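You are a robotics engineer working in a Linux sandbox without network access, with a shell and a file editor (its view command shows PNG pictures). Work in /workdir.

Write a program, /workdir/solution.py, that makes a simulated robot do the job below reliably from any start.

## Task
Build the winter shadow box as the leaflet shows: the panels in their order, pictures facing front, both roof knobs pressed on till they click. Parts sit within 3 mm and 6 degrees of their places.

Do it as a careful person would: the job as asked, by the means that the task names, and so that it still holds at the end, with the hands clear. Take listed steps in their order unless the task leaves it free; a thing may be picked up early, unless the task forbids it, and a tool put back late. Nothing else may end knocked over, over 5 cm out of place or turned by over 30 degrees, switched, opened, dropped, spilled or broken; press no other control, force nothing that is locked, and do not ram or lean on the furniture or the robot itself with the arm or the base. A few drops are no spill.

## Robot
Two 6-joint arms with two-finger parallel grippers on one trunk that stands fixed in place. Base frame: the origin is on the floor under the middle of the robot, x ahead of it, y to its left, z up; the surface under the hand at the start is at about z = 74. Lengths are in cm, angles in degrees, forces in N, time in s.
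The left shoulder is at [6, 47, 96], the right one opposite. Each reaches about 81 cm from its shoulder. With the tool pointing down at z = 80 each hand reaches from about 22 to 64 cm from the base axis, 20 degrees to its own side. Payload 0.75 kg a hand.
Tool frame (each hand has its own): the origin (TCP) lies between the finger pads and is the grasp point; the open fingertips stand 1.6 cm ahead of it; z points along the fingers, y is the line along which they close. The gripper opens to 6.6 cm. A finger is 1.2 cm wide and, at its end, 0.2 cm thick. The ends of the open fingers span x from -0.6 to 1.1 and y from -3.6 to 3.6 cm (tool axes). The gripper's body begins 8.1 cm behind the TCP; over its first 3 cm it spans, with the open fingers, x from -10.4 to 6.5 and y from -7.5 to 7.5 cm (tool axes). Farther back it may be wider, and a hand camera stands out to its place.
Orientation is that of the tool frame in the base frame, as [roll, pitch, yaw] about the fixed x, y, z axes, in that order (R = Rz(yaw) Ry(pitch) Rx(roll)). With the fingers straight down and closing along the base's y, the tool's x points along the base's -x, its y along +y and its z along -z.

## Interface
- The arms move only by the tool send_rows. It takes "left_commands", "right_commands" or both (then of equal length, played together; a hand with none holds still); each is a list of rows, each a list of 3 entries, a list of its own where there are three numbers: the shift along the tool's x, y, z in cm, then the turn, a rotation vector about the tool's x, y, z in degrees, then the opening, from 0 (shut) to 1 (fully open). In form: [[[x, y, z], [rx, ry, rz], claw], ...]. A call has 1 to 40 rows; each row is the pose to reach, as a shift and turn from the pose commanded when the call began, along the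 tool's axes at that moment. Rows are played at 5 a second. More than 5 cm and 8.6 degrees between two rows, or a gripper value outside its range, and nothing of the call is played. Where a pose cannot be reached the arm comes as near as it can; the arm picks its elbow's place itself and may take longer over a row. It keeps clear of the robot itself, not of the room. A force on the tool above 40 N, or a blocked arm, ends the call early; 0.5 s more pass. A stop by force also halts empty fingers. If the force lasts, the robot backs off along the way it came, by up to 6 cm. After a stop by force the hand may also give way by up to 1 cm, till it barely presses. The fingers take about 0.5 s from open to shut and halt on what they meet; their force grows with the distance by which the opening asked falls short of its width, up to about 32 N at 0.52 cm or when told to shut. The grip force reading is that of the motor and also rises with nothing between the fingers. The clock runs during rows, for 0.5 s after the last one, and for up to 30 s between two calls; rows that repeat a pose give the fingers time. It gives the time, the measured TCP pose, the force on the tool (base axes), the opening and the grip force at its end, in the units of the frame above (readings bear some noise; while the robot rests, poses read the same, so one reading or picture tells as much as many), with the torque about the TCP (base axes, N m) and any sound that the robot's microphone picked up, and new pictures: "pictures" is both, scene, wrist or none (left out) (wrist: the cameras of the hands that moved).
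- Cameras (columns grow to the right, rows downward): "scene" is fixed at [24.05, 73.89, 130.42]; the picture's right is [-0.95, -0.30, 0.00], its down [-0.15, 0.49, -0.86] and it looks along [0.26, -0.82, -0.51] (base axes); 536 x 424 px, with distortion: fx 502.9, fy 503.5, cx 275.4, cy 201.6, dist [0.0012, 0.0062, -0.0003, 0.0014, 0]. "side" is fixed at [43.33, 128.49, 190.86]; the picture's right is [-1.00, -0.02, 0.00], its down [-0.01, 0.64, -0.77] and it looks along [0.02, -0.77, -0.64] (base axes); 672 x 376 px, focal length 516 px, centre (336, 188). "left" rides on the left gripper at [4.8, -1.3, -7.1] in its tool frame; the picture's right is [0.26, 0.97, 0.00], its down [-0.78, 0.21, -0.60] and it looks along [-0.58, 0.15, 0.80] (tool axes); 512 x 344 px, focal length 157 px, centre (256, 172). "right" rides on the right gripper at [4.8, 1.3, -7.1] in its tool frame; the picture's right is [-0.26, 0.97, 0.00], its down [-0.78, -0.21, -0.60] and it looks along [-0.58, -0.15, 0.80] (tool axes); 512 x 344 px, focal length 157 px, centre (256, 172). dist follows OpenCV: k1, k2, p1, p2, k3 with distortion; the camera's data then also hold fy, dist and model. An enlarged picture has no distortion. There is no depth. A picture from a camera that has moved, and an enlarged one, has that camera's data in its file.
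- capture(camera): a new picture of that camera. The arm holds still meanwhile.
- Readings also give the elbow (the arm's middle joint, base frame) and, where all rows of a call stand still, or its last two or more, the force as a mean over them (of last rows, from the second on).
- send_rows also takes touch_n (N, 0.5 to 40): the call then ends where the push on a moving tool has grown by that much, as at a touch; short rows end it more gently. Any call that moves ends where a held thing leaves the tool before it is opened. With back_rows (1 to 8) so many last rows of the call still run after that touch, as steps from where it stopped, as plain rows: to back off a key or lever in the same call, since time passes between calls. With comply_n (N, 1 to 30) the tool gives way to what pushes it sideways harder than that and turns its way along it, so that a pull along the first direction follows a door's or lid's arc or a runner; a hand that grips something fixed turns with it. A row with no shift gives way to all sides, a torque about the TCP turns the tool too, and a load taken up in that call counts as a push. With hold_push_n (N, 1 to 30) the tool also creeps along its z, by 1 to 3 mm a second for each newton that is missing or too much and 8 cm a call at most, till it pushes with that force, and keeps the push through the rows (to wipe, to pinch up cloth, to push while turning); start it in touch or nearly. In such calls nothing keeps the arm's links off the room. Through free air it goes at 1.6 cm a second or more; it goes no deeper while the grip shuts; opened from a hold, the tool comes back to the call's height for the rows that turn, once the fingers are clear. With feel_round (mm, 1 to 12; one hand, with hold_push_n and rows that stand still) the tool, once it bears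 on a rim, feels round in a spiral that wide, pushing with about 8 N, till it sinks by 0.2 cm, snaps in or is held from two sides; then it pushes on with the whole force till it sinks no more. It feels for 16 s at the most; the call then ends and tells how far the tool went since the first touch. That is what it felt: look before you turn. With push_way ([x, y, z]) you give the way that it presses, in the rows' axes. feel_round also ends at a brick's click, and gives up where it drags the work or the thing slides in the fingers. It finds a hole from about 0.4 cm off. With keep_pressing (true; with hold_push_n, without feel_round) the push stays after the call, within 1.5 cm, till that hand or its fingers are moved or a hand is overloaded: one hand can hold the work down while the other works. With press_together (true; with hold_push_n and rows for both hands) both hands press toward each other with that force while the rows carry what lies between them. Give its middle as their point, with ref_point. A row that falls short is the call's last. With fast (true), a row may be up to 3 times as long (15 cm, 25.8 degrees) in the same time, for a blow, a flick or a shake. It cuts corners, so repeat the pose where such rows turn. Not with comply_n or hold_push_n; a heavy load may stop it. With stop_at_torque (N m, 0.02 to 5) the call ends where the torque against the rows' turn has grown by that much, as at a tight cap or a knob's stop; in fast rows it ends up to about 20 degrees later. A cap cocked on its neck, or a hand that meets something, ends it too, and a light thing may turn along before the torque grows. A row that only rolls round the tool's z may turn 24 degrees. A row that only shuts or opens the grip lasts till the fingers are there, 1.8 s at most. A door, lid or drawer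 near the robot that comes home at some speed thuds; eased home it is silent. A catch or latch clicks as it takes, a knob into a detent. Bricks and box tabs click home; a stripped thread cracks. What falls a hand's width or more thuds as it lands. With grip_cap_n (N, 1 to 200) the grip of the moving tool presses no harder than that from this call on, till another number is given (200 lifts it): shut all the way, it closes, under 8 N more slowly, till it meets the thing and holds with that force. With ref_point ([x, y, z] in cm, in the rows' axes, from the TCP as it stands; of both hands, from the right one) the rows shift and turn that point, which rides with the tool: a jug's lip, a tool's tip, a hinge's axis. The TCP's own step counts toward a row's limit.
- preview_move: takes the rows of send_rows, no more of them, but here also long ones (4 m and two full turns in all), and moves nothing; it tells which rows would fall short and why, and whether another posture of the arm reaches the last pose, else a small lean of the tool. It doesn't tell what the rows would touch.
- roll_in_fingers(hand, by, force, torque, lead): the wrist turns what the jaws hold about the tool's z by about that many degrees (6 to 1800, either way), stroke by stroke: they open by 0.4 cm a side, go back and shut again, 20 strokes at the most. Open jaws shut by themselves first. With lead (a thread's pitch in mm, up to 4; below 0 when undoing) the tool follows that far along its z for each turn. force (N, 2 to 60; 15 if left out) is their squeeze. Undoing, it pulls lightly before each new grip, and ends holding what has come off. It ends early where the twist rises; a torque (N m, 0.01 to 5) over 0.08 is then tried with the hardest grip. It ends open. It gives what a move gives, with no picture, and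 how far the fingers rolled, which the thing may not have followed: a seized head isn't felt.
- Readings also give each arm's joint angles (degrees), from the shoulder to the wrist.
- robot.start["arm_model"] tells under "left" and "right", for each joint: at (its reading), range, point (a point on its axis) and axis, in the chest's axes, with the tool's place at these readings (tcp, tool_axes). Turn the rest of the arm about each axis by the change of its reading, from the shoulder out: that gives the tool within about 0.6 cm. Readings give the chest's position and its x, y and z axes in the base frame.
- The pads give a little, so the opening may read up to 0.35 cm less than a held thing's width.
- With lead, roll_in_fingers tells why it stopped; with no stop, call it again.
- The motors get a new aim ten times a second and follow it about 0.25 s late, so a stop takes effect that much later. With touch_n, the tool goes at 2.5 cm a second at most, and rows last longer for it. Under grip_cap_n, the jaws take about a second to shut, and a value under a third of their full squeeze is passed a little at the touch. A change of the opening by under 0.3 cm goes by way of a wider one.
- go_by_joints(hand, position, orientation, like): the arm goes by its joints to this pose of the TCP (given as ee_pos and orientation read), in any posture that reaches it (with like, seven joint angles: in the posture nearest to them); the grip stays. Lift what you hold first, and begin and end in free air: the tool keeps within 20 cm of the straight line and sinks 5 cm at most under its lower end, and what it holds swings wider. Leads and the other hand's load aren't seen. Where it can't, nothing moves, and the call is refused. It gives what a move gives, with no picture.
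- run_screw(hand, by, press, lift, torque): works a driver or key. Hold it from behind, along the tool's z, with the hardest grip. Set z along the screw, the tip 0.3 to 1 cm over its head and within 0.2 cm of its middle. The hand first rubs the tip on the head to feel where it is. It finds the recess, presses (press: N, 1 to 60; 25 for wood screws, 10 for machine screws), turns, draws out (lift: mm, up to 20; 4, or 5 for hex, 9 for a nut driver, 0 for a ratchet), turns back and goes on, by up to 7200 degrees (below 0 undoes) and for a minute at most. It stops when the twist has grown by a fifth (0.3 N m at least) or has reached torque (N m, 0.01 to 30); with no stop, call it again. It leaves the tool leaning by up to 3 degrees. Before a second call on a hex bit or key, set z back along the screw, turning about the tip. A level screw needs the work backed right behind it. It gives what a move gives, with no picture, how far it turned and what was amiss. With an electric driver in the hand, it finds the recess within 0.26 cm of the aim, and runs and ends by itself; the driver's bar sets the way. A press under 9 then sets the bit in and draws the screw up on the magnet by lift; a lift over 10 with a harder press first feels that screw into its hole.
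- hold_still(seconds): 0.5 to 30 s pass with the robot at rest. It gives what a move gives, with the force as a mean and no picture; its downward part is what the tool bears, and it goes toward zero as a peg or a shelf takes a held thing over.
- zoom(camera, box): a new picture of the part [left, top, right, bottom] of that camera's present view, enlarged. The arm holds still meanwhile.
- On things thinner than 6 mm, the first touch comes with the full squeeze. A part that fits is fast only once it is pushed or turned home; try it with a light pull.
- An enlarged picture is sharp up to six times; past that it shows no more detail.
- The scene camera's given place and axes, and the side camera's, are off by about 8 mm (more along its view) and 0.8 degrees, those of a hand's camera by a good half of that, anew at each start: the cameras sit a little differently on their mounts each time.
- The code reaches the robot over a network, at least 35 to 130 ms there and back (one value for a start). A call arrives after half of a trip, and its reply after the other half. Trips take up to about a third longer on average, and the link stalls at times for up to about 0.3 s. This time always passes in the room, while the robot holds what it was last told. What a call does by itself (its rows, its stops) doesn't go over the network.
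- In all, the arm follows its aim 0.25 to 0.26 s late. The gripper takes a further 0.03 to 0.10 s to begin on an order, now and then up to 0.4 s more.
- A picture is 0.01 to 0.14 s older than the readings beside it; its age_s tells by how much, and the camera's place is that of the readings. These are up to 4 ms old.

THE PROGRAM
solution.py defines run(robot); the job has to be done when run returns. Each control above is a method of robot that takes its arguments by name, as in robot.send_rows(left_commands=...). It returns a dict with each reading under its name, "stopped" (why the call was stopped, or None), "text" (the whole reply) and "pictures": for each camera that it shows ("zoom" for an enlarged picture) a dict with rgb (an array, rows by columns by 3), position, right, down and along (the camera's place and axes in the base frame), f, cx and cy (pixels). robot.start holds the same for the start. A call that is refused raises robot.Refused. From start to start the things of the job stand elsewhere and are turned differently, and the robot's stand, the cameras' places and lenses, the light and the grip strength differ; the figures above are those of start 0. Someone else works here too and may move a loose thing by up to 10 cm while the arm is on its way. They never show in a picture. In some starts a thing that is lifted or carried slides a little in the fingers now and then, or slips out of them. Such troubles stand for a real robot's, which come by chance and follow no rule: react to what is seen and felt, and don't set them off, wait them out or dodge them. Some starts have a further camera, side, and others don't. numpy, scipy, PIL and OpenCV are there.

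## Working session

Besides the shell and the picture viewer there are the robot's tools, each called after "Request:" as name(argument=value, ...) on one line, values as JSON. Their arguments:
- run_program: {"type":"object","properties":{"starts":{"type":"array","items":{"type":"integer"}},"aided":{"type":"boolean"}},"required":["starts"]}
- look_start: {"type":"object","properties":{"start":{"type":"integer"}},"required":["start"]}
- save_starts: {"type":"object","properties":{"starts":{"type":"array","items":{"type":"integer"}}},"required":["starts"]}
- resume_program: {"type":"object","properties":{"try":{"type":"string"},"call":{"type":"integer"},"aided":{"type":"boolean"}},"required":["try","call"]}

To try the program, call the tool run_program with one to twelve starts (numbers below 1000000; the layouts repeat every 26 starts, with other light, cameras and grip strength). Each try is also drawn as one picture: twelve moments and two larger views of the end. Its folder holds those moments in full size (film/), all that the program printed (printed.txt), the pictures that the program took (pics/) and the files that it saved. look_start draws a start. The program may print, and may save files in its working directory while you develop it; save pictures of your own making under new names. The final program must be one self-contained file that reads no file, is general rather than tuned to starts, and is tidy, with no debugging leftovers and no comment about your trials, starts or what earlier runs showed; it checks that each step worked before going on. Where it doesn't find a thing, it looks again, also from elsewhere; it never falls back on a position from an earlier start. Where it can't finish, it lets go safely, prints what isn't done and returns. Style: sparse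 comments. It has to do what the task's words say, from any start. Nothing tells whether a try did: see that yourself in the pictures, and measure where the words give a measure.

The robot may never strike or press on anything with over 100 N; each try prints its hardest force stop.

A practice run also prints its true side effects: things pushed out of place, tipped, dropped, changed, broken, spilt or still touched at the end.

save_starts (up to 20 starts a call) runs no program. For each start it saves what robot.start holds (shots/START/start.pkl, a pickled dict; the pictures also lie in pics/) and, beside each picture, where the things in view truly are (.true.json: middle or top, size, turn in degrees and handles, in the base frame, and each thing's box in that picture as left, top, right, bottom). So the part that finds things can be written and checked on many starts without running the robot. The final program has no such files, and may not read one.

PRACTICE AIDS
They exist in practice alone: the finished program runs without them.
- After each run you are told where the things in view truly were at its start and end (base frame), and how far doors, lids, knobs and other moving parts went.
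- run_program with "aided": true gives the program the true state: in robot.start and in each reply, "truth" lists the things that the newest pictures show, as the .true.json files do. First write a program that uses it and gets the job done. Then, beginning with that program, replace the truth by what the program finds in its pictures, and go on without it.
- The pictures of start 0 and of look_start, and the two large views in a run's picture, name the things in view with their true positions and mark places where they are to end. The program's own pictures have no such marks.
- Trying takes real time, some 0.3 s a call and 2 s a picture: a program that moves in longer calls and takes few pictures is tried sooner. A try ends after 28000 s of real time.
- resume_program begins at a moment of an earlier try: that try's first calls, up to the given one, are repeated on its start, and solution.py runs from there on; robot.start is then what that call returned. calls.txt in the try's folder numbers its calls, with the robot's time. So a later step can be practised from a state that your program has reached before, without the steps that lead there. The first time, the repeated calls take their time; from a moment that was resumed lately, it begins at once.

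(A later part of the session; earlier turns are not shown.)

```bash
cd /workdir && cat src/a_base.py src/b_shapes.py
```

```text
import functools
import math

import cv2
import numpy as np
from scipy import ndimage
from scipy.spatial.transform import Rotation

X, Y, Z = np.eye(3)
SIDE = {"left": 1, "right": -1}


def unit(v):
    v = np.asarray(v, float)
    return v / (np.linalg.norm(v, axis=-1, keepdims=True) + 1e-12)


def rot(axis, deg):
    return cv2.Rodrigues(unit(axis) * math.radians(deg))[0]


def rotvec(R):
    return Rotation.from_matrix(R).as_rotvec()


def pose(p=(0, 0, 0), R=None):
    T = np.eye(4)
    T[:3, 3] = p
    if R is not None:
        T[:3, :3] = R
    return T


def inv(T):
    return pose(-T[:3, :3].T @ T[:3, 3], T[:3, :3].T)


def apply(T, pts):
    return np.asarray(pts, float) @ T[:3, :3].T + T[:3, 3]


def step(v):
    """The pose made of a shift v[:3] and a rotation vector v[3:]."""
    return pose(v[:3], cv2.Rodrigues(np.asarray(v[3:], float))[0])


def twist(T):
    return np.r_[T[:3, 3], rotvec(T[:3, :3])]


def shifted(T, d):
    return pose(T[:3, 3] + np.asarray(d, float), T[:3, :3])


def apart(A, B):
    """Distance (cm) and angle (degrees) between two poses."""
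    v = twist(inv(A) @ B)
    return np.linalg.norm(v[:3]), math.degrees(np.linalg.norm(v[3:]))


def between(A, B, s):
    return A @ step(s * twist(inv(A) @ B))


def yaw_of(T):
    return math.degrees(math.atan2(T[1, 0], T[0, 0]))


def wrap(deg):
    return (deg + 180) % 360 - 180


# ---------------------------------------------------------------- shapes (cm)

STEP, OUTLINE, GAP, LINE = range(4)

# ln(red / green), ln(blue / green), their tolerance, and the range of brightness
COLOURS = {
    "wood": (0.21, -0.38, 0.16, 25, 300), "brass": (0.25, -0.65, 0.3, 25, 300), "mat": (0.0, 0.01, 0.16, 10, 190),
    "finger": (0.05, -0.05, 0.4, 0, 105), "wax": (0.05, -0.09, 0.13, 80, 300), "flame": (0.3, -0.75, 0.22, 70, 300),
    "knob": (0.85, 0.02, 0.2, 25, 300), "sky": (-0.28, 0.45, 0.14, 10, 190), "mountain": (0.25, 0.29, 0.13, 10, 210),
    "tower": (-0.5, -0.06, 0.14, 10, 210), "cottage": (0.85, -0.02, 0.2, 10, 210), "fir": (-0.33, -0.33, 0.14, 10, 190),
    "snowman": (0.05, -0.08, 0.12, 70, 300), "arch": (0.24, -0.72, 0.13, 30, 300),
}
PAINTS, PALETTE = list(COLOURS), np.array(list(COLOURS.values()), np.float32)
PANELS = ["sky", "mountain", "tower", "cottage", "fir", "snowman", "arch"]
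WOOD, PALE = PAINTS.index("wood"), np.isin(PAINTS, ("wax", "snowman"))


def likeness(rgb, paint):
    """From 0 to 1: how well colours agree with a paint, in any light."""
    r0, b0, tolerance, low, high = np.moveaxis(PALETTE[paint], -1, 0)
    log = np.log(rgb + 4)
    r, b, grey = log[..., 0] - log[..., 1], log[..., 2] - log[..., 1], rgb.mean(-1)
    vivid = np.clip((r * r0 + b * b0) / (r0 * r0 + b0 * b0), 0.65, 1.5)
    miss = ((r - vivid * r0) ** 2 + (b - vivid * b0) ** 2) / tolerance ** 2
    return np.clip(np.minimum(grey - low, high - grey) / 30 + 1, 0, 1) / (1 + miss * miss)


class Shape:
    """A thing's edges, to be matched in pictures, and its convex solids."""

    def __init__(self, convex=False, blur=0.03):
        self.edges, self.solids, self.corners = [], [], []
        self.convex, self.blur = convex, blur

    def edge(self, a, b, n1, n2, paint, kind=STEP, out=None):
        out = np.add(n1, n2) if out is None else out
        self.edges.append(np.r_[a, b, n1, n2, out, PAINTS.index(paint), kind])

    def solid(self, lo, hi):
        self.hull([(x, y, z) for x in (lo[0], hi[0]) for y in (lo[1], hi[1]) for z in (lo[2], hi[2])])

    def hull(self, pts):
        """A solid from eight corners, ordered as those of a box."""
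        pts, planes = np.array(pts, float), []
        for i, j, k in ((0, 1, 2), (4, 5, 6), (0, 1, 4), (2, 3, 6), (0, 2, 4), (1, 3, 5)):
            n = unit(np.cross(pts[j] - pts[i], pts[k] - pts[i]))
            n *= np.sign(n @ (pts[i] - pts.mean(0)))
            planes.append(np.r_[n, -(pts @ n).max()])
        self.solids.append(planes)
        self.corners.append(pts)

    def column(self, r, height):
        for a in np.arange(4) * 45:
            self.hull(np.array([(x, y, z) for x in (-r, r) for y in (-0.4 * r, 0.4 * r) for z in (0, height)]) @ rot(Z, a))

    def box(self, lo, hi, paint, radius=0.0, foot=True, kind=STEP):
        lo, hi, E = np.minimum(lo, hi), np.maximum(lo, hi), np.eye(3)
        self.solid(lo + 0.3 * radius, hi - 0.3 * radius)
        mid, half = (lo + hi) / 2, (hi - lo) / 2 - radius
        turns = np.radians(np.linspace(0, 90, 4 if radius else 2))
        for i, j, k in ((0, 1, 2), (1, 2, 0), (2, 0, 1)):
            for u in (E[j], -E[j]):
                for v in (E[k], -E[k]):
                    if not foot and (u + v)[2] < 0:
                        continue
                    fan = [u * math.cos(t) + v * math.sin(t) for t in turns]
                    for n1, n2 in zip(fan, fan[1:]):
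                        c = mid + half * (u + v) + radius * unit(n1 + n2)
                        self.edge(c - half * E[i], c + half * E[i], n1, n2, paint, OUTLINE if radius else kind)

    def lathe(self, x, y, profile, paint, n=32):
        """An upright round body from its (radius, height) profile, foot first."""
        def at(a, r, z):
            return np.array([x + r * math.cos(a), y + r * math.sin(a), z])

        d = np.diff(profile, axis=0)
        slopes = [(0, -1)] + [tuple(unit((dz, -dr))) for dr, dz in d] + [(0, 1)]
        h = math.pi / n
        for a in np.arange(n) * 2 * h:
            for i, (r, z) in enumerate(profile):
                n1, n2 = (at(a, *s) - (x, y, 0) for s in slopes[i:i + 2])
                self.edge(at(a - h, r, z), at(a + h, r, z), n1, n2, paint, OUTLINE)
                if i + 1 < len(profile):
                    n1, n2 = (at(a + s, *slopes[i + 1]) - (x, y, 0) for s in (-h, h))
                    self.edge(at(a, r, z), at(a, *profile[i + 1]), n1, n2, paint, OUTLINE)

    def circle(self, x, y, z, r, paint, kind, inward=False, n=32):
        for a in np.arange(n) * 2 * math.pi / n:
            u, t = np.array([math.cos(a), math.sin(a), 0]), np.array([-math.sin(a), math.cos(a), 0])
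            c, out = np.array([x, y, z]) + r * u, -u if inward else u
            e = t * r * math.pi / n
            self.edge(c - e, c + e, Z, Z if kind == GAP else out, paint, kind, out)

    def done(self):
        self.edges = np.array(self.edges).reshape(-1, 17)
        self.solids, self.corners = np.array(self.solids), np.array(self.corners)
        self.skin = np.concatenate([skin(c) for c in self.corners])
        return self


def skin(corners, spacing=0.8):
    """Points all over a solid given by its eight corners."""
    counts = [int(np.linalg.norm(corners[i] - corners[0]) / spacing) + 2 for i in (4, 2, 1)]
    u = np.stack(np.meshgrid(*(np.linspace(0, 1, n) for n in counts)), -1).reshape(-1, 3)
    u = u[((u == 0) | (u == 1)).any(1)]
    w = np.stack([1 - u, u], -1)
    return np.einsum("na,nb,nc,abcd->nd", w[:, 0], w[:, 1], w[:, 2], corners.reshape(2, 2, 2, 3))


def domed(r, z0, z1, rim):
    t = np.radians(np.linspace(0, 90, 5))
    return [(r, z0)] + list(zip(r - rim + rim * np.cos(t), z1 - rim + rim * np.sin(t)))


# The frame's y runs from its front to its back; every thing's z starts at its underside.
FLOOR, WALL_TOP, RING_TOP, PEG_TOP, MAT_TOP = 1.6, 11.72, 2.1, 13.4, 0.6
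GROOVES = -2.6 + 1.8 * np.arange(3, -4, -1)
RINGS, PEGS = [(-4, 6.5), (4, 6.5)], [(-7.1, -2.6), (7.1, -2.6)]
SLOTS = [(-17.2, y) for y in (-10, -3, 4, 11)] + [(17.2, y) for y in (-3, 4, 11)]
ROOF_THICK, HANDLE_TOP, KNOB_TOP, PANEL_TOP = 0.45, 2.3, 2.0, 10.0


def frame_shape():
    s, top, slit, flare = Shape(), WALL_TOP, 0.165, 0.465
    s.box((-8, -9.2, 0), (8, 9.2, FLOOR), "wood", 0.12)
    for k in (1, -1):
        rib, wall, n = 5.9 * k, 6.5 * k, -k * X
        s.box((wall, -9, FLOOR), (7.7 * k, 3.8, top), "wood", foot=False)
        s.edges = [e for e in s.edges if not np.allclose((e[0], e[3]), wall)]
        s.solid((rib, -8.9, FLOOR), (wall, 3.7, top - 0.5))
        for y in GROOVES:
            for d in (1, -1):
                slope = unit(Z - d * Y)
                s.edge((rib, y + d * slit, FLOOR), (rib, y + d * slit, top - 0.5), n, n, "wood", GAP, -d * Y)
                s.edge((rib, y + d * flare, top), (wall, y + d * flare, top), Z, slope, "wood")
                s.edge((rib, y + d * slit, top - 0.5), (rib, y + d * flare, top), n, slope, "wood")
            s.edge((wall, y - flare, top), (wall, y + flare, top), Z, n, "wood")
        for y0, y1 in zip(GROOVES[1:], GROOVES):
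            s.edge((rib, y0 + flare, top), (rib, y1 - flare, top), Z, n, "wood")
        for x, facing in ((rib, n), (7.7 * k, -n)):
            s.edge((x, -9, FLOOR), (x, 3.8, FLOOR), facing, facing, "wood", STEP, -Z)
        for y, facing in ((-9, -Y), (3.8, Y)):
            s.edge((rib, y, FLOOR), (rib, y, top - 0.5), n, facing, "wood")
    for x, y in PEGS:
        s.lathe(x, y, [(0.3, top), (0.3, PEG_TOP - 0.2), (0.18, PEG_TOP)], "wood", 16)
        s.solid((x - 0.2, y - 0.2, top), (x + 0.2, y + 0.2, PEG_TOP - 0.1))
    for x, y in RINGS:
        s.circle(x, y, RING_TOP, 2.25, "brass", OUTLINE)
        s.circle(x, y, RING_TOP, 1.93, "brass", OUTLINE, True)
    return s.done()


def board_shape():
    s = Shape()
    s.box((-38.5, -15, -MAT_TOP), (38.5, 15, 0), "mat", kind=OUTLINE)
    s.solids, s.corners = [], []
    for x, y in SLOTS:
        for d in (1, -1):
            s.box((x - RAIL[0], y + d * RAIL[1], 0), (x + RAIL[0], y + d * RAIL[2], RAIL[3]), "wood", 0.1, foot=False)
    for x in np.arange(-37.5, 38):
        s.edge((x, -14, 0), (x, 14, 0), Z, Z, "mat", LINE, X)
    for y in range(-14, 15):
        s.edge((-37.5, y, 0), (37.5, y, 0), Z, Z, "mat", LINE, Y)
    return s.done()


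RAIL = (5, 0.22, 1.02, 1.6)


def panel_shape(paint):
    s = Shape(convex=True)
    s.box((-6.4, -0.15, 0), (6.4, 0.15, PANEL_TOP), paint, kind=OUTLINE)
    return s.done()


def roof_shape():
    s = Shape()
    s.box((-8, -6.6, 0), (8, 6.6, ROOF_THICK), "wood")
    s.box((-2.8, -0.75, ROOF_THICK), (2.8, 0.75, HANDLE_TOP), "wood", 0.3, foot=False)
    for x, _ in PEGS:
        s.circle(x, 0, ROOF_THICK, 0.37, "wood", GAP, True, 16)
    return s.done()


def light_shape():
    s = Shape(convex=True)
    s.lathe(0, 0, domed(1.85, 0, 1.7, 0.1), "wax")
    s.lathe(0, 0, [(0.3, 2.0), (0.45, 2.4), (0.45, 2.8), (0.3, 3.3), (0.1, 3.65)], "flame", 12)
    s.column(1.85, 1.7)
    s.solid((-0.35, -0.35, 1.7), (0.35, 0.35, 3.6))
    return s.done()


def knob_shape():
    s = Shape(convex=True)
    s.lathe(0, 0, domed(0.9, 0, KNOB_TOP, 0.7), "knob")
    s.column(0.9, KNOB_TOP - 0.1)
    return s.done()


@functools.lru_cache(None)
def gripper_shape(gap, side):
    s = Shape(blur=0.2)
    sections = [(1.6, -0.1, 0.9, 0, 0.25), (-2.4, -1.55, 1.9, 0.3, 1.95), (-4.6, -2.4, 3.1, 0.45, 2.55), (-8.1, -2.7, 2.6, 0.55, 2.7)]
    for k in (1, -1):
        for pair in zip(sections, sections[1:]):
            s.hull([(p[i], k * (gap / 2 + p[j]), p[0]) for i in (1, 2) for j in (3, 4) for p in pair])
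        tip, heel, back = (np.array([x, k * (gap / 2 + y), 1.6]) for x, y in ((0.9, 0), (-0.07, 0), (0.9, 0.23)))
        s.edge(back, back + 2.2 * np.array([0.21, 0.434 * k, -1]), X, -X, "finger", OUTLINE, X + k * Y + Z)
        s.edge(tip, heel, X, -X, "finger", OUTLINE, 0.3 * Z - k * Y)
        s.edge(heel, heel + 4 * np.array([-0.362, 0.1 * k, -1]), X, -X, "finger", OUTLINE, -k * Y)
    s.solid((-2.5, -7.6, -10.4), (2.5, 7.6, -8.1))
    s.solid((2.5, -1.3 * side - 1.3, -9.8), (6.8, -1.3 * side + 1.3, -7.2))
    s.solid((-11, -2.3, -15.2), (-3, 2.3, -10.7))
    s.solid((-3.7, -3.3, -23), (3.3, 3.3, -10.4))
    return s.done()
```

```bash
cd /workdir && cat src/c_see.py
```

```text
# ---------------------------------------------------------------- pictures

def hidden(pts, solids):
    """Which points lie behind one of the solids; both are given in the camera's frame."""
    if not len(solids) or not len(pts):
        return np.zeros(len(pts), bool)
    flat = solids.reshape(-1, 4).astype(np.float32)
    rate = (flat[:, :3] @ pts.T.astype(np.float32)).reshape(-1, 6, len(pts))
    rate[rate == 0] = 1e-9
    t = -flat[:, 3].reshape(-1, 6, 1) / rate
    enter = np.where(rate < 0, t, -np.inf).max(1)
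    leave = np.where(rate > 0, t, np.inf).min(1)
    return ((enter < leave) & (enter < 0.998) & (leave > 0)).any(0)


def planes_in(T, solids, grow=0.0):
    n = solids[..., :3] @ T[:3, :3].T
    return np.concatenate([n, (solids[..., 3] - n @ T[:3, 3] - grow)[..., None]], -1)


def outline(shape, T, view, spacing, margin):
    """Points on the edges that face the camera; T is the shape's pose in the camera's frame."""
    e = shape.edges
    to_eye = inv(T)[:3, 3] - (e[:, 0:3] + e[:, 3:6]) / 2
    d1, d2 = (to_eye * e[:, 6:9]).sum(1), (to_eye * e[:, 9:12]).sum(1)
    rim = (d1 > 0) != (d2 > 0)
    keep = np.flatnonzero(np.where(e[:, 16] == OUTLINE, rim, (d1 > 0) | (d2 > 0)))
    a, b = apply(T, e[keep, 0:3]), apply(T, e[keep, 3:6])
    pieces = np.ceil(np.linalg.norm(b - a, axis=1) / 1.5).astype(int)
    i = np.repeat(np.arange(len(a)), pieces)
    d = (b - a)[i] / pieces[i, None]
    a = a[i] + d * (np.arange(len(i)) - (np.cumsum(pieces) - pieces)[i])[:, None]
    ok = (a[:, 2] > 2) & (a[:, 2] + d[:, 2] > 2)
    a, d, k = a[ok], d[ok], keep[i][ok]
    ua, ub = view.project(a), view.project(a + d)
    ok = view.inside((ua + ub) / 2, margin + 60)
    a, d, k, run = a[ok], d[ok], k[ok], (ub - ua)[ok]
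    length = np.linalg.norm(run, axis=1) + 1e-9
    ends = np.cumsum(length * np.where(e[k, 16] == LINE, 0.3, 1))
    s = np.arange(spacing / 2, ends[-1] if len(ends) else 0, spacing)
    i = np.searchsorted(ends, s)
    pts = a[i] + d[i] * (1 - (ends[i] - s) / np.diff(ends, prepend=0)[i])[:, None]
    uv, k = view.project(pts), k[i]
    normal = run[i][:, ::-1] * (1, -1) / length[i, None]
    outward = view.project(pts + 0.01 * e[k, 12:15] @ T[:3, :3].T) - uv
    normal *= np.where((outward * normal).sum(1) < 0, -1, 1)[:, None]
    kind = np.where(rim[k] & (e[k, 16] == STEP), OUTLINE, e[k, 16]).astype(int)
    found = {"pts": pts, "uv": uv, "normal": normal, "paint": e[k, 15].astype(int), "kind": kind, "edge": k}
    return chosen(found, view.inside(uv, margin))


def chosen(samples, ok):
    return {k: v[ok] for k, v in samples.items()}


class View:
    """One picture, with the camera node that took it."""

    def __init__(self, pic, camera):
        self.camera, self.rgb, self.f = camera, pic["rgb"], pic["f"]
        self.c = np.array([pic["cx"], pic["cy"]]) - 0.5
        if pic.get("dist") is not None:
            K = np.array([[self.f, 0, self.c[0]], [0, self.f, self.c[1]], [0, 0, 1]])
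            lens = K.copy()
            lens[1, 1] = pic.get("fy", self.f)
            self.rgb = cv2.undistort(self.rgb, lens, np.array(pic["dist"], float), None, K)
        self.img = self.rgb.astype(np.float32)
        self.size = np.array(self.rgb.shape[1::-1])
        self.levels = {}

    def project(self, pts):
        return self.f * pts[..., :2] / pts[..., 2:] + self.c

    def rays(self, uv):
        uv = (np.asarray(uv, float) - self.c) / self.f
        return np.concatenate([uv, np.ones(uv.shape[:-1] + (1,))], -1)

    def inside(self, uv, margin=0):
        return ((uv > -margin) & (uv < self.size - 1 + margin)).all(-1)

    def read(self, uv):
        uv = uv.astype(np.float32)
        return cv2.remap(self.img, uv[..., 0], uv[..., 1], cv2.INTER_LINEAR, borderMode=cv2.BORDER_REPLICATE)

    def peaks(self, S, reach):
        """Offsets and strengths of the picture's edges along each sample's normal."""
        s = np.arange(-reach - 4, reach + 5)
        line = S["uv"][:, None] + S["normal"][:, None] * s[None, :, None]
        along = (S["normal"][:, ::-1] * (1, -1))[:, None]
        C = sum(self.read(line + a * along) for a in (-1.5, 0, 1.5)) / 3
        D, grey = ndimage.gaussian_filter1d(C, 0.8, axis=1, order=1), C.mean(2)
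        level = ndimage.uniform_filter1d(grey, 5, axis=1)
        ridge = np.maximum(3 * (ndimage.gaussian_filter1d(grey, 0.9, axis=1) - ndimage.gaussian_filter1d(grey, 2, axis=1)), 0)
        kind = S["kind"][:, None]
        g = np.select([kind == GAP, kind == LINE], [np.maximum(-D.mean(2), 0), ridge / 3], np.linalg.norm(D, axis=2) / 1.73)
        a, b, c = g[:, 3:-5], g[:, 4:-4], g[:, 5:-3]
        top = (b >= a) & (b > c)
        offset = s[4:-4] + np.where(top, (a - c) / (2 * (a - 2 * b + c) - 1e-9), 0)
        q = (b / (level[:, 4:-4] + 15)) ** 2
        strength = top * q / (q + np.where(kind == GAP, 0.04, 0.018) ** 2)
        paint = S["paint"][:, None]
        inner, outer = likeness(C[:, 2:-6], paint), likeness(C[:, 6:-2], paint)
        darker = np.clip(8 * (grey[:, 6:-2] - grey[:, 2:-6]) / (level[:, 4:-4] + 15), -1, 1)
        alike = outer * np.where(PALE[paint], 1 - np.maximum(-darker, 0), 1)
        strength *= np.where((kind == OUTLINE) & (paint != WOOD), inner * (1 - 0.6 * alike), inner)
        return offset, strength

    def maps(self, level):
        """Edge strength by direction, and likeness to each paint, in a picture shrunk by 2**level."""
        if level not in self.levels:
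            k = 2 ** level
            small = cv2.resize(self.img, None, fx=1 / k, fy=1 / k, interpolation=cv2.INTER_AREA)
            soft = cv2.GaussianBlur(small, (0, 0), 0.6)
            gx, gy = (cv2.Sobel(soft, cv2.CV_32F, *d, ksize=3) / 8 for d in ((1, 0), (0, 1)))
            light = cv2.blur(soft.mean(2), (3, 3)) + 15
            xx, xy, yy = ((a * b).mean(2) / light ** 2 for a, b in ((gx, gx), (gx, gy), (gy, gy)))
            power, angle = (xx + yy) / (xx + yy + 0.045 ** 2), 0.5 * np.arctan2(2 * xy, xx - yy)
            edges = []
            for a in np.arange(8) * math.pi / 8:
                e = cv2.GaussianBlur(power * np.cos(angle - a) ** 8, (0, 0), 0.9)
                edges.append(e - 0.8 * cv2.GaussianBlur(e, (0, 0), 5))
            paints = [cv2.GaussianBlur(cv2.dilate(likeness(small, p).astype(np.float32), np.ones((3, 3))), (0, 0), 0.7)
                      for p in range(len(PAINTS))]
            self.levels[level] = [np.pad(np.array(m, np.float32), ((0, 0), (1, 1), (1, 1))) for m in (edges, paints)]
        return self.levels[level]

    def rough_score(self, uv, normal, paint, level):
        """How well each row of sample places (guesses x samples x 2) lies on edges of its paint."""
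        edges, paints = self.maps(level)
        h, w = edges.shape[1:]
        at = (uv + 0.5) / 2 ** level + 1
        cell = np.clip(at[..., 1], 0, h - 1).astype(np.int32) * w + np.clip(at[..., 0], 0, w - 1).astype(np.int32)
        way = np.round(np.arctan2(normal[..., 1], normal[..., 0]) * 8 / math.pi).astype(np.int32) % 8
        return (edges.ravel()[way * (h * w) + cell] * paints.ravel()[paint * (h * w) + cell]).sum(-1)


# ---------------------------------------------------------------- where things are

def adjoint(T):
    R, t = T[:3, :3], T[:3, 3]
    return np.block([[R, np.cross(t, R.T).T], [np.zeros((3, 3)), R]])


def spread(cm, deg):
    return np.r_[np.broadcast_to(cm, 3), np.radians(np.broadcast_to(deg, 3))]


class Node:
    """A pose relative to a parent; its uncertainty is a block of the belief's covariance."""

    def __init__(self, name, cols, shape=None):
        self.name, self.cols, self.shape = name, cols, shape
        self.T, self.parent, self.known = np.eye(4), None, False
        self.basis = np.eye(6)

    def local(self, delta=None):
        return self.T if delta is None else self.T @ step(self.basis @ delta[self.cols])

    def world(self, delta=None):
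        return self.parent.world(delta) @ self.local(delta) if self.parent else self.local(delta)

    def chain(self):
        return [self] + (self.parent.chain() if self.parent else [])

    def commit(self, delta):
        self.T = self.local(delta)


class Belief:
    """Poses of hands, cameras and things with one joint covariance, kept up from pictures."""

    def __init__(self):
        self.nodes, self.P = [], np.zeros((0, 0))
        self.rng = np.random.default_rng(0)

    def room_for(self, n):
        self.P = np.pad(self.P, (0, n))
        return np.arange(len(self.P) - n, len(self.P))

    def add(self, name, shape=None):
        self.nodes.append(Node(name, self.room_for(6), shape))
        return self.nodes[-1]

    def put(self, node, T, sigma, parent=None):
        """Set a node anew; T is relative to the parent."""
        node.T, node.parent, node.known = T, parent, True
        self.P[node.cols], self.P[:, node.cols] = 0, 0
        self.loosen(node, sigma)

    def loosen(self, node, sigma):
        self.P[node.cols, node.cols] += np.square(sigma)

    def motion(self, node, other, delta=None, frame=None):
        """How the state moves node relative to other, as a twist in the given frame (other's own)."""
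        if frame is None:
            frame = other.world(delta)
        B, back = np.zeros((6, len(self.P))), inv(frame)
        for sign, end in ((1, node), (-1, other)):
            for n in end.chain() if end else []:
                B[:, n.cols] += sign * adjoint(back @ n.world(delta)) @ n.basis
        return B

    def doubt(self, node, other):
        """Standard deviations of node's pose relative to other, in node's axes."""
        B = self.motion(node, other, frame=node.world())
        return np.sqrt(np.diag(B @ self.P @ B.T))

    def hand_to(self, node, parent, sigma=0.0):
        """Let node ride with another parent from now on."""
        W = node.world()
        F = np.eye(len(self.P))
        F[node.cols] = self.motion(node, parent, frame=W)
        self.P = F @ self.P @ F.T
        node.T, node.parent = inv(parent.world()) @ W if parent else W, parent
        self.loosen(node, sigma)

    def commit(self, delta):
        for n in self.nodes:
            n.commit(delta)

    def tell(self, H, miss, sigma):
        """A linear measurement: H @ delta = miss, within sigma."""
        K = self.P @ H.T @ np.linalg.inv(H @ self.P @ H.T + np.diag(np.square(sigma)))
        self.P = self.P - K @ H @ self.P
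        self.commit(K @ miss)

    def samples(self, view, things, delta, spacing=5, margin=-5, lines=True):
        back = inv(view.camera.world(delta))
        poses = {n: back @ n.world(delta) for n in self.nodes if n.shape and n.known}
        blocks = []
        for n, T in poses.items():
            c = apply(T, n.shape.corners)
            uv = view.project(np.concatenate([c[..., :2], np.maximum(c[..., 2:], 0.01)], -1))
            seen = (c[..., 2].max(1) > 1) & (uv.max(1) > -margin - 5).all(1) & (uv.min(1) < view.size + margin + 5).all(1)
            planes = planes_in(T, n.shape.solids[seen])
            blocks.append((n, planes[planes[..., 3].max(1, initial=0) > (1.2 if n is view.camera.parent else 0)]))
        parts = []
        for i, n in enumerate(things):
            S = outline(n.shape, poses[n], view, spacing, margin)
            if not lines:
                S = chosen(S, S["kind"] != LINE)
            solids = [p - (0, 0, 0, -0.04 if m is n else m.shape.blur) for m, p in blocks if m is not n or not n.shape.convex]
            S["thing"] = np.full(len(S["uv"]), i)
            parts.append(chosen(S, ~hidden(S["pts"], np.concatenate(solids) if solids else [])))
        return {k: np.concatenate([p[k] for p in parts]) for k in parts[0]}

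    def flow(self, view, things, delta, S, root):
        """Each sample's motion in the picture (samples x 2 x state), for the whitened state."""
        P = S["pts"]
        J = np.zeros((len(P), 2, root.shape[1]))
        g = np.concatenate([np.broadcast_to(np.eye(2), (len(P), 2, 2)), -P[:, :2, None] / P[:, 2:, None]], 2) * (view.f / P[:, 2:, None])
        g = np.concatenate([g, np.cross(P[:, None], g)], 2)
        for i, n in enumerate(things):
            J[S["thing"] == i] = g[S["thing"] == i] @ (self.motion(n, view.camera, delta) @ root)
        return J

    def guesses(self, view, things, root):
        """A few states under which the things lie roughly on the picture's edges."""
        zero = np.zeros(root.shape[1])
        S = self.samples(view, things, None, 3, 30, lines=False)
        if len(S["uv"]) < 10:
            return [zero]
        S = chosen(S, np.unique(np.linspace(0, len(S["uv"]) - 1, 350).astype(int)))
        J = self.flow(view, things, None, S, root).reshape(-1, len(zero))
        _, size, axes = np.linalg.svd(J / math.sqrt(len(S["uv"])), full_matrices=False)
        if size[0] < 1.5:
            return [zero]
        k = min(9, max(1, (size > 0.5).sum()))
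        size, axes = size[:k], axes[:k]
        J, uv = (J @ axes.T).T.astype(np.float32), S["uv"].astype(np.float32)
        top = int(np.clip(math.ceil(math.log2(size[0] / 9)), 0, 3))
        z = self.rng.normal(size=(4000 if size[0] > 5 else 1000, k)) * 1.25
        z[0] = 0
        for level in [top] + list(range(top, -1, -1)) + [0]:
            z = z.astype(np.float32)
            score = view.rough_score(uv + (z @ J).reshape(len(z), -1, 2), S["normal"], S["paint"], level)
            score = score / len(uv) - 0.0008 * (z * z).sum(1)
            order, best = np.argsort(-score)[:400], []
            while len(order) and len(best) < 16:
                best.append(z[order[0]])
                order = order[np.linalg.norm((z[order] - best[-1]) * size, axis=1) > 2 * 2 ** level + 1]
            best = np.array(best)
            jitter = self.rng.normal(size=(len(best), 120, k)) * np.minimum(1.3 * 2 ** level / size, 0.8)
            jitter *= np.linspace(0, 1.3, 120)[:, None]
            z = (best[:, None] + jitter).reshape(-1, k)
        return [zero] + list(best[:5] @ axes)

    def refine(self, view, things, root, z, rounds):
        for sigma, lines in rounds:
            S = self.samples(view, things, root @ z, lines=lines)
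            if len(S["uv"]) < 8:
                return None
            J = np.einsum("na,nak->nk", S["normal"], self.flow(view, things, root @ z, S, root))
            offset, strength = view.peaks(S, int(2 * sigma + 2.5))
            noise = 0.5 ** 2 + (0.02 * view.f / S["pts"][:, 2]) ** 2
            start, rows = z, np.arange(len(J))
            for _ in range(3):
                miss = offset - (J @ (z - start))[:, None]
                fit = strength * np.exp(-0.5 * (miss / sigma) ** 2)
                pick = fit.argmax(1)
                fit, miss = fit[rows, pick], miss[rows, pick]
                total = np.bincount(S["thing"], fit, len(things))
                w = fit / noise * np.minimum(0.4, 80 / (total + 1))[S["thing"]]
                H = np.eye(len(z)) + J.T @ (J * w[:, None])
                z = z + np.linalg.solve(H, J.T @ (w * miss) - z)
        solid = S["kind"] != LINE
        count, found = (np.bincount(S["thing"], w * solid, len(things)) for w in (1.0, fit))
        return {"z": z, "H": H, "root": root, "count": count, "share": found / np.maximum(count, 1), "S": S, "fit": fit,
                "merit": (fit - 0.3)[solid].sum() + (fit - 0.15)[~solid].sum() - z @ z}

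    def fit(self, view, things):
        """The state that best lays the things' edges on those of a picture."""
        value, vector = np.linalg.eigh(self.P)
        root = vector[:, value > 1e-11] * np.sqrt(value[value > 1e-11])
        moving = np.concatenate([self.motion(n, view.camera) @ root for n in things])
        _, size, axes = np.linalg.svd(moving, full_matrices=False)
        root = root @ axes[size > 1e-7].T
        rounds = ((3.5, False), (2, False), (1.5, True), (1.2, True))
        fits = [f for f in (self.refine(view, things, root, z, rounds) for z in self.guesses(view, things, root)) if f]
        best = max(fits, key=lambda f: f["merit"], default=None)
        return best and self.refine(view, things, root, best["z"], ((1.5, True), (1.2, True)))

    def match(self, view, things, need=0.4):
        """Take in what a picture shows of the things; tells which were seen and which are not where believed."""
        missed = []
        while things:
            self.last = best = self.fit(view, things)
            if not best:
                break
            shown = best["count"] >= 10
            wrong = shown & (best["share"] < need)
            if wrong.any():
                worst = np.where(wrong, best["share"], 1).argmin()
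                missed.append(things[worst])
                things = things[:worst] + things[worst + 1:]
                continue
            root = best["root"]
            self.P = self.P - root @ (np.eye(root.shape[1]) - np.linalg.inv(best["H"])) @ root.T
            self.commit(root @ best["z"])
            return {n: share for n, share, ok in zip(things, best["share"], shown) if ok}, missed
        return {}, missed
```

```bash
cd /workdir && cat src/d_arm.py src/e_bench.py
```

```text
# ---------------------------------------------------------------- the arms

UPPER, FORE, HAND = 30.58, 30.0, 19.97
LIMITS = np.radians([[-170, -150, 14, -120, 8, -172], [170, -11, 158, 120, 124, 172]])
FLANGE = np.array([-Z, Y, X]).T


def turned(i, a):
    c, s = math.cos(a), math.sin(a)
    return np.array(([[1, 0, 0], [0, c, -s], [0, s, c]], [[c, 0, s], [0, 1, 0], [-s, 0, c]], [[c, -s, 0], [s, c, 0], [0, 0, 1]])[i])


def links(shoulder, q):
    """The tool's pose, and a point on each joint's axis and that axis."""
    R, p, points, axes = np.eye(3), shoulder, [], []
    for i, a, length in zip((2, 1, 1, 0, 1, 0), q, (0, UPPER, FORE, 0, HAND, 0)):
        points.append(p)
        axes.append(R[:, i])
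        R = R @ turned(i, a)
        p = p + length * R[:, 0]
    return pose(p, R @ FLANGE), np.array(points), np.array(axes)


def joints_for(shoulder, T, near):
    """The joint angles for a tool pose, nearest to the given ones; None if out of reach."""
    w = T[:3, 3] - HAND * T[:3, 2] - shoulder
    d = np.linalg.norm(w)
    if not 10 < d < UPPER + FORE:
        return None
    bend = math.acos((d * d - UPPER ** 2 - FORE ** 2) / (2 * UPPER * FORE))
    lift = math.asin(w[2] / d) + math.asin(FORE * math.sin(bend) / d)
    az = math.atan2(w[1], w[0])
    M = (turned(2, az) @ turned(1, bend - lift)).T @ T[:3, :3] @ FLANGE.T
    pitch, options = math.acos(np.clip(M[0, 0], -1, 1)), []
    for s in (1, -1):
        q = np.array([az, -lift, bend, math.atan2(s * M[1, 0], -s * M[2, 0]), s * pitch, math.atan2(s * M[0, 1], s * M[0, 2])])
        options.append(near + (q - near + math.pi) % (2 * math.pi) - math.pi)
    return min(options, key=lambda q: np.abs(q - near).sum())


def jacobian(shoulder, q):
    """The tool's twist, in its own axes, for a turn of each joint."""
    T, points, axes = links(shoulder, q)
    return np.vstack([(np.cross(axes, T[:3, 3] - points) @ T[:3, :3]).T, (axes @ T[:3, :3]).T])


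def tool_reading(reply, name):
    return pose(reply[name + "_ee_pos"], Rotation.from_euler("xyz", reply[name + "_orientation"], degrees=True).as_matrix())


def camera_pose(pic):
    u, _, v = np.linalg.svd(np.c_[pic["right"], pic["down"], pic["along"]])
    return pose(pic["position"], u @ v)


class Trouble(Exception):
    """A step did not work."""


class Arm(Node):
    """An arm. As a node it is the true tool pose: the joints' readings with unknown offsets, and some slack."""

    SLACK = spread(0.12, 0.2)

    def __init__(self, robot, name, belief):
        super().__init__(name, belief.room_for(12))
        belief.nodes.append(self)
        start, self.side = robot.start, SIDE[name]
        self.robot, self.belief, self.known, self.held = robot, belief, True, None
        self.shoulder = start["chest position"] + np.array(start["arm_model"][name]["point"][1])
        self.offset, self.slack, self.q = np.zeros(6), np.zeros(6), None
        belief.loosen(self, np.r_[np.radians([1, 1.3, 1.3, 1.8, 1.5, 1.5]), self.SLACK])
        self.read(start)
        self.aim, self.grip = tool_reading(start, name), 1.0
        # A joint rests behind its command: by lag[0] when driven down, by lag[1] when driven up.
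        self.lag, self.way = np.radians([[-0.2, -1.7, -0.6, -0.3, -0.5, -0.3], [0.2, -0.1, 0.1, 0.3, 0.1, 0.3]]), np.zeros(6)
        self.lens = start["pictures"][name]
        self.camera = belief.add(name + " camera")
        belief.put(self.camera, inv(self.aim) @ camera_pose(self.lens), spread((0.3, 0.3, 0.8), 0.45), self)

    def refresh(self):
        self.T = links(self.shoulder, self.q + self.offset)[0] @ step(self.slack)
        self.basis = np.hstack([jacobian(self.shoulder, self.q + self.offset), np.eye(6)])

    def commit(self, delta):
        T = self.local(delta)
        self.offset = self.offset + delta[self.cols[:6]]
        self.slack = twist(inv(links(self.shoulder, self.q + self.offset)[0]) @ T)
        self.refresh()

    def read(self, reply):
        a, s = reply[self.name + "_joint angles"], self.side
        q = np.radians([-s * a[0], a[1] - 78.7, a[3] - 11.3, -s * a[4], a[5], -s * a[6]])
        miss, weight = twist(inv(links(self.shoulder, q)[0]) @ tool_reading(reply, self.name)), 1 / spread(0.005, 0.03)
        J = jacobian(self.shoulder, q) * weight[:, None]
        q = q + np.linalg.solve(J.T @ J + np.eye(6) / math.radians(0.05) ** 2, J.T @ (miss * weight))
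        moved = 0 if self.q is None else np.abs(q - self.q).sum()
        if moved > 0.002:
            keep, cols = math.exp(-moved), self.cols[6:]
            self.slack = self.slack * keep
            self.belief.P[cols] *= keep
            self.belief.P[:, cols] *= keep
            self.belief.P[cols, cols] += (1 - keep ** 2) * self.SLACK ** 2 + spread(0.008, 0.03) ** 2
        self.q, self.gap = q, reply[self.name + "_finger_gap"]
        self.force = np.array(reply.get(self.name + "_mean force", reply[self.name + "_force"]))
        self.shape = gripper_shape(round(max(self.gap, 0), 2), self.side)
        self.refresh()

    def pose_at(self, q):
        return links(self.shoulder, q + self.offset)[0] @ step(self.slack)

    def joints(self, T, near=None, spare=0.0):
        """The readings at which the tool truly has this pose, or None; spare keeps that many degrees off the limits."""
        near = np.array([-0.7 * self.side, -1, 1, 0, 1, 0]) if near is None else near
        q = joints_for(self.shoulder, T @ inv(step(self.slack)), near + self.offset)
        if q is None:
            return None
        q, spare = q - self.offset, math.radians(spare)
        return q if (q > LIMITS[0] + spare).all() and (q < LIMITS[1] - spare).all() else None

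    def play(self, path, hold=1, learn=True, **options):
        """Drive the joints through a list of readings, making up for their lag; tells why it stopped early."""
        aims, q = [self.aim], self.q
        for goal in path:
            self.way, q = np.clip(self.way + (goal - q) / 0.0012, -1, 1), goal
            aim, last = links(self.shoulder, q + self.lag.mean(0) + self.way * np.diff(self.lag, axis=0)[0] / 2)[0], aims[-1]
            n = int(max(np.divide(apart(last, aim), (4.6, 8)))) + 1
            aims += [between(last, aim, (i + 1) / n) for i in range(n)]
        aims = aims[1:] + aims[-1:] * hold
        while aims:
            part, aims = aims[:40], aims[40:]
            rows = [twist(inv(self.aim) @ T) for T in part]
            rows = [[v[:3].tolist(), np.degrees(v[3:]).tolist(), float(self.grip)] for v in rows]
            reply = self.robot.send_rows(**{self.name + "_commands": rows}, **options)
            self.read(reply)
            if reply["stopped"]:
                T = tool_reading(reply, self.name)
                self.aim = T if "measured one" in reply["stopped"] else nearest_on([self.aim] + part, T)
                return reply["stopped"]
            self.aim = part[-1]
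        self.reply = reply
        aimed = joints_for(self.shoulder, self.aim, self.q)
        if learn and len(path) and aimed is not None:
            surprise = np.clip(self.q - q, -0.03, 0.03) * (0.8, 0.9, 0.8, 0.5, 0.5, 0.4)
            self.lag -= surprise * np.clip(0.8 + 0.2 * np.outer((-1, 1), self.way), 0, 1)
            self.lag[1] = np.maximum(self.lag[1], self.lag[0] + 0.002)
        return None

    def line(self, goals, pace=1.5):
        """Readings along straight lines through tool poses."""
        path, T, q = [], self.T, self.q
        for goal in goals:
            n = int(max(np.divide(apart(T, goal), (pace, 2.5 * pace)))) + 1
            for i in range(n):
                q = self.joints(between(T, goal, (i + 1) / n), q)
                if q is None:
                    raise Trouble("the %s arm cannot reach" % self.name)
                path.append(q)
            T = goal
        return path

    def glide(self, *goals, pace=1.5, **options):
        return self.play(self.line(goals, pace), **options)

    def swing(self, corners, pace=3.0):
        """Move by the joints through a list of readings, starting and ending gently."""
        qs = np.array([self.q] + list(corners))
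        qs = np.concatenate([np.linspace(a, b, 12) for a, b in zip(qs, qs[1:])])
        Ts = [self.pose_at(q) for q in qs]
        steps = [max(np.divide(apart(A, B), (pace, 2.2 * pace))) + 1e-6 for A, B in zip(Ts, Ts[1:])]
        along = np.cumsum([0] + steps)
        n = int(along[-1]) + 3
        speed = np.minimum(np.minimum(np.arange(n) + 1, n - np.arange(n)), 3)
        at = np.cumsum(speed) / speed.sum() * along[-1]
        return self.play(list(np.array([np.interp(at, along, j) for j in qs.T]).T))

    def fingers(self, gap, **options):
        self.grip = min(1.0, gap / 6.6)
        return self.play([], hold=3, **options)


def nearest_on(poses, T):
    """The pose on a polyline that lies nearest to T."""
    fine = [between(A, B, s) for A, B in zip(poses, poses[1:]) for s in np.linspace(0, 1, 12)]
    return min(fine, key=lambda F: np.hypot(*np.divide(apart(F, T), (1, 10))))


# ---------------------------------------------------------------- the bench

DOWN = np.diag([-1.0, 1, -1])
TIPS = np.array([0.42, 0, 1.6])


def facing(z, x):
    """Tool axes that point along z, with the camera side towards x."""
    z = unit(z)
    y = unit(np.cross(z, x))
    return np.c_[np.cross(y, z), y, z]


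def tips_at(p, R):
    return pose(np.asarray(p, float) - R @ TIPS, R)


def corners_of(thing):
    return apply(thing.world(), thing.shape.corners.reshape(-1, 3))


class Bench:
    """The robot, what it knows of the things before it, and its ways to look and to get about."""

    def __init__(self, robot):
        self.robot, self.belief = robot, Belief()
        self.table = self.belief.add("table")
        self.belief.put(self.table, pose((0, 0, 74)), spread((0, 0, 0.3), 0))
        self.left, self.right = self.arms = [Arm(robot, name, self.belief) for name in SIDE]
        add = self.belief.add
        self.board, self.frame, self.roof = add("board", board_shape()), add("frame", frame_shape()), add("roof", roof_shape())
        self.panels = [add(name + " panel", panel_shape(name)) for name in PANELS]
        self.lights = [add("tea light", light_shape()) for _ in RINGS]
        self.knobs = [add("knob", knob_shape()) for _ in PEGS]
        self.things = [self.board, self.frame, self.roof] + self.panels + self.lights + self.knobs

    def other(self, arm):
        return self.left if arm is self.right else self.right

    def on_mat(self, pts):
        """How far points lie inside the mat's edge."""
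        if not self.board.known:
            return np.ones(len(pts))
        return ((38.5, 15) - np.abs(apply(inv(self.board.world()), pts)[:, :2])).min(1)

    def ground(self, pts):
        return self.table.T[2, 3] + MAT_TOP * (self.on_mat(pts) > -0.3)

    # ------------------------------------------------------------ room to move

    def obstacles(self, arm=None, without=()):
        """Points on all that an arm must keep clear of."""
        skip = set(without) | {arm}
        pts = [apply(n.world(), n.shape.skin) for n in self.things if n.known and not skip & set(n.chain())]
        if arm and self.other(arm) not in skip:
            other = self.other(arm)
            joints = links(other.shoulder, other.q)[1]
            ball = 4.5 * np.vstack([np.eye(3), -np.eye(3)])
            pts += [apply(other.T, other.shape.skin[::3]), (np.linspace(joints[2], joints[3], 12)[:, None] + ball).reshape(-1, 3)]
        return np.concatenate(pts + [np.zeros((1, 3))])

    def room(self, shape, T, pts, floor=True):
        """The gap between a shape at a pose and the nearest of the points or the ground, up to 3 cm."""
        corners = apply(T, shape.corners.reshape(-1, 3))
        least = min(3.0, (corners[:, 2] - self.ground(corners)).min() + 0.2) if floor else 3.0
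        near = apply(inv(T), pts[((pts > corners.min(0) - 3) & (pts < corners.max(0) + 3)).all(1)])
        return (shape.solids[..., :3] @ near.T + shape.solids[..., 3:]).max(1).min(initial=least)

    def route(self, arm, goal):
        """Readings by which an arm gets to a goal, clear of everything."""
        pts, hand = self.obstacles(arm), gripper_shape(round(max(arm.gap, 6.6 * arm.grip), 1), arm.side)

        def room(q):
            T = arm.pose_at(q)
            load = self.room(arm.held.shape, T @ arm.held.T, pts) if arm.held else 3
            return min(self.room(hand, T, pts), load)

        ends = [(q, room(q)) for q in (arm.q, goal)]

        def clear(a, b):
            n = int(np.abs(b - a) @ (55, 55, 45, 25, 25, 14) / 1.5) + 2
            for s in self.belief.rng.permutation(np.linspace(0, 1, n)):
                q = a + s * (b - a)
                if room(q) < min([2.2] + [min(0.65 * r, r - 0.1) + 3 * np.abs(q - end).sum() for end, r in ends]):
                    return False
            return True

        if clear(arm.q, goal):
            return [goal]
        for attempt in range(150):
            vias = []
            for end in (arm.q, goal):
                lift = self.belief.rng.uniform(0, 0.3 + 0.004 * attempt)
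                via = end + lift * np.array([0, -1, 0.4, 0, 0.4, 0]) + self.belief.rng.normal(size=6) * 0.003 * attempt
                vias.append(np.clip(via, *LIMITS))
            way = [arm.q] + vias + [goal]
            if all(clear(a, b) for a, b in zip(way, way[1:])):
                return way[1:]
        raise Trouble("no free way for the %s arm" % arm.name)

    def travel(self, arm, T):
        goal = arm.joints(T)
        if goal is None:
            raise Trouble("the %s arm cannot reach" % arm.name)
        stopped = arm.swing(self.route(arm, goal))
        if stopped:
            raise Trouble("the %s arm was stopped: %s" % (arm.name, stopped))

    def aside(self, arm):
        """Take an arm out of the other's way."""
        T = tips_at((27, 33 * arm.side, 101), facing((0.2, 0, -1), -X))
        if apart(arm.T, T)[0] > 6:
            self.travel(arm, T)

    def settle(self, arm, goal, point=TIPS, within=0.1, tries=5):
        """Work a point of the tool close to where it is in the goal pose."""
        for _ in range(tries):
            if np.linalg.norm(apply(arm.T, point) - apply(goal, point), axis=-1).max() < within:
                return
            arm.glide(goal)

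    # ------------------------------------------------------------ looking

    def view(self, arm, pts=None, margin=1.0):
        """A picture from a hand, enlarged to show the points."""
        if pts is None:
            return View(self.robot.capture(camera=arm.name)["pictures"][arm.name], arm.camera)
        lens, P = arm.lens, apply(inv(arm.camera.world()), np.reshape(pts, (-1, 3)))
        size, depth = np.array(lens["rgb"].shape[1::-1], float), np.maximum(P[:, 2:], 2)
        uv, pad = lens["f"] * P[:, :2] / depth + (lens["cx"], lens["cy"]), lens["f"] * margin / depth
        lo, hi = np.clip((uv - pad).min(0), 0, size), np.clip((uv + pad).max(0), 0, size)
        half = size / 2 * np.clip(((hi - lo) / size).max(), 1 / 6, 0.9)
        mid = np.clip((lo + hi) / 2, half, size - half)
        box = np.round(np.r_[mid - half, mid + half], 1).tolist()
        return View(self.robot.zoom(camera=arm.name, box=box)["pictures"]["zoom"], arm.camera)

    def study(self, view):
        """Fit all known things to a picture; tells those that were seen."""
        seen, missed = self.belief.match(view, [n for n in self.things if n.known])
        note("  look", view.camera.name, {n.name: round(float(s), 2) for n, s in seen.items()}, "MISSED %s" % [n.name for n in missed] if missed else "")
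        return seen

    def look(self, arm, pts=None, margin=1.0):
        return self.study(self.view(arm, pts, margin))

    def viewpoint(self, at, eye, up=Z):
        """The tool pose that has its camera at eye and sees a point clear of the fingers."""
        return pose(eye, facing(np.subtract(at, eye), up) @ rot(Y, 5)) @ pose((-4.8, 0, 7.1))

    def calibrate(self, arm):
        """Learn from the fingertips where the camera truly sits on the hand."""
        good = 0
        for attempt, gap in enumerate((6.6, 3.5, 5, 3.5, 6.6, 4)):
            if attempt % 2 == 0:
                self.travel(arm, tips_at((30 + attempt, 36 * arm.side, 92), facing((0.1 * attempt, 0.1 * arm.side, -1), arm.side * Y)))
            if abs(arm.gap - gap) > 0.2:
                arm.fingers(gap)
            tips = arm.shape.edges[:, :6].reshape(-1, 3)
            seen, _ = self.belief.match(self.view(arm, apply(arm.T, tips), 0.8), [arm], 0.75)
            good += arm in seen
            note("  fingers", arm.name, seen.values(), arm.camera.T[:3, 3])
            if good == 2:
                return
        raise Trouble("the %s camera does not show its fingers" % arm.name)
```

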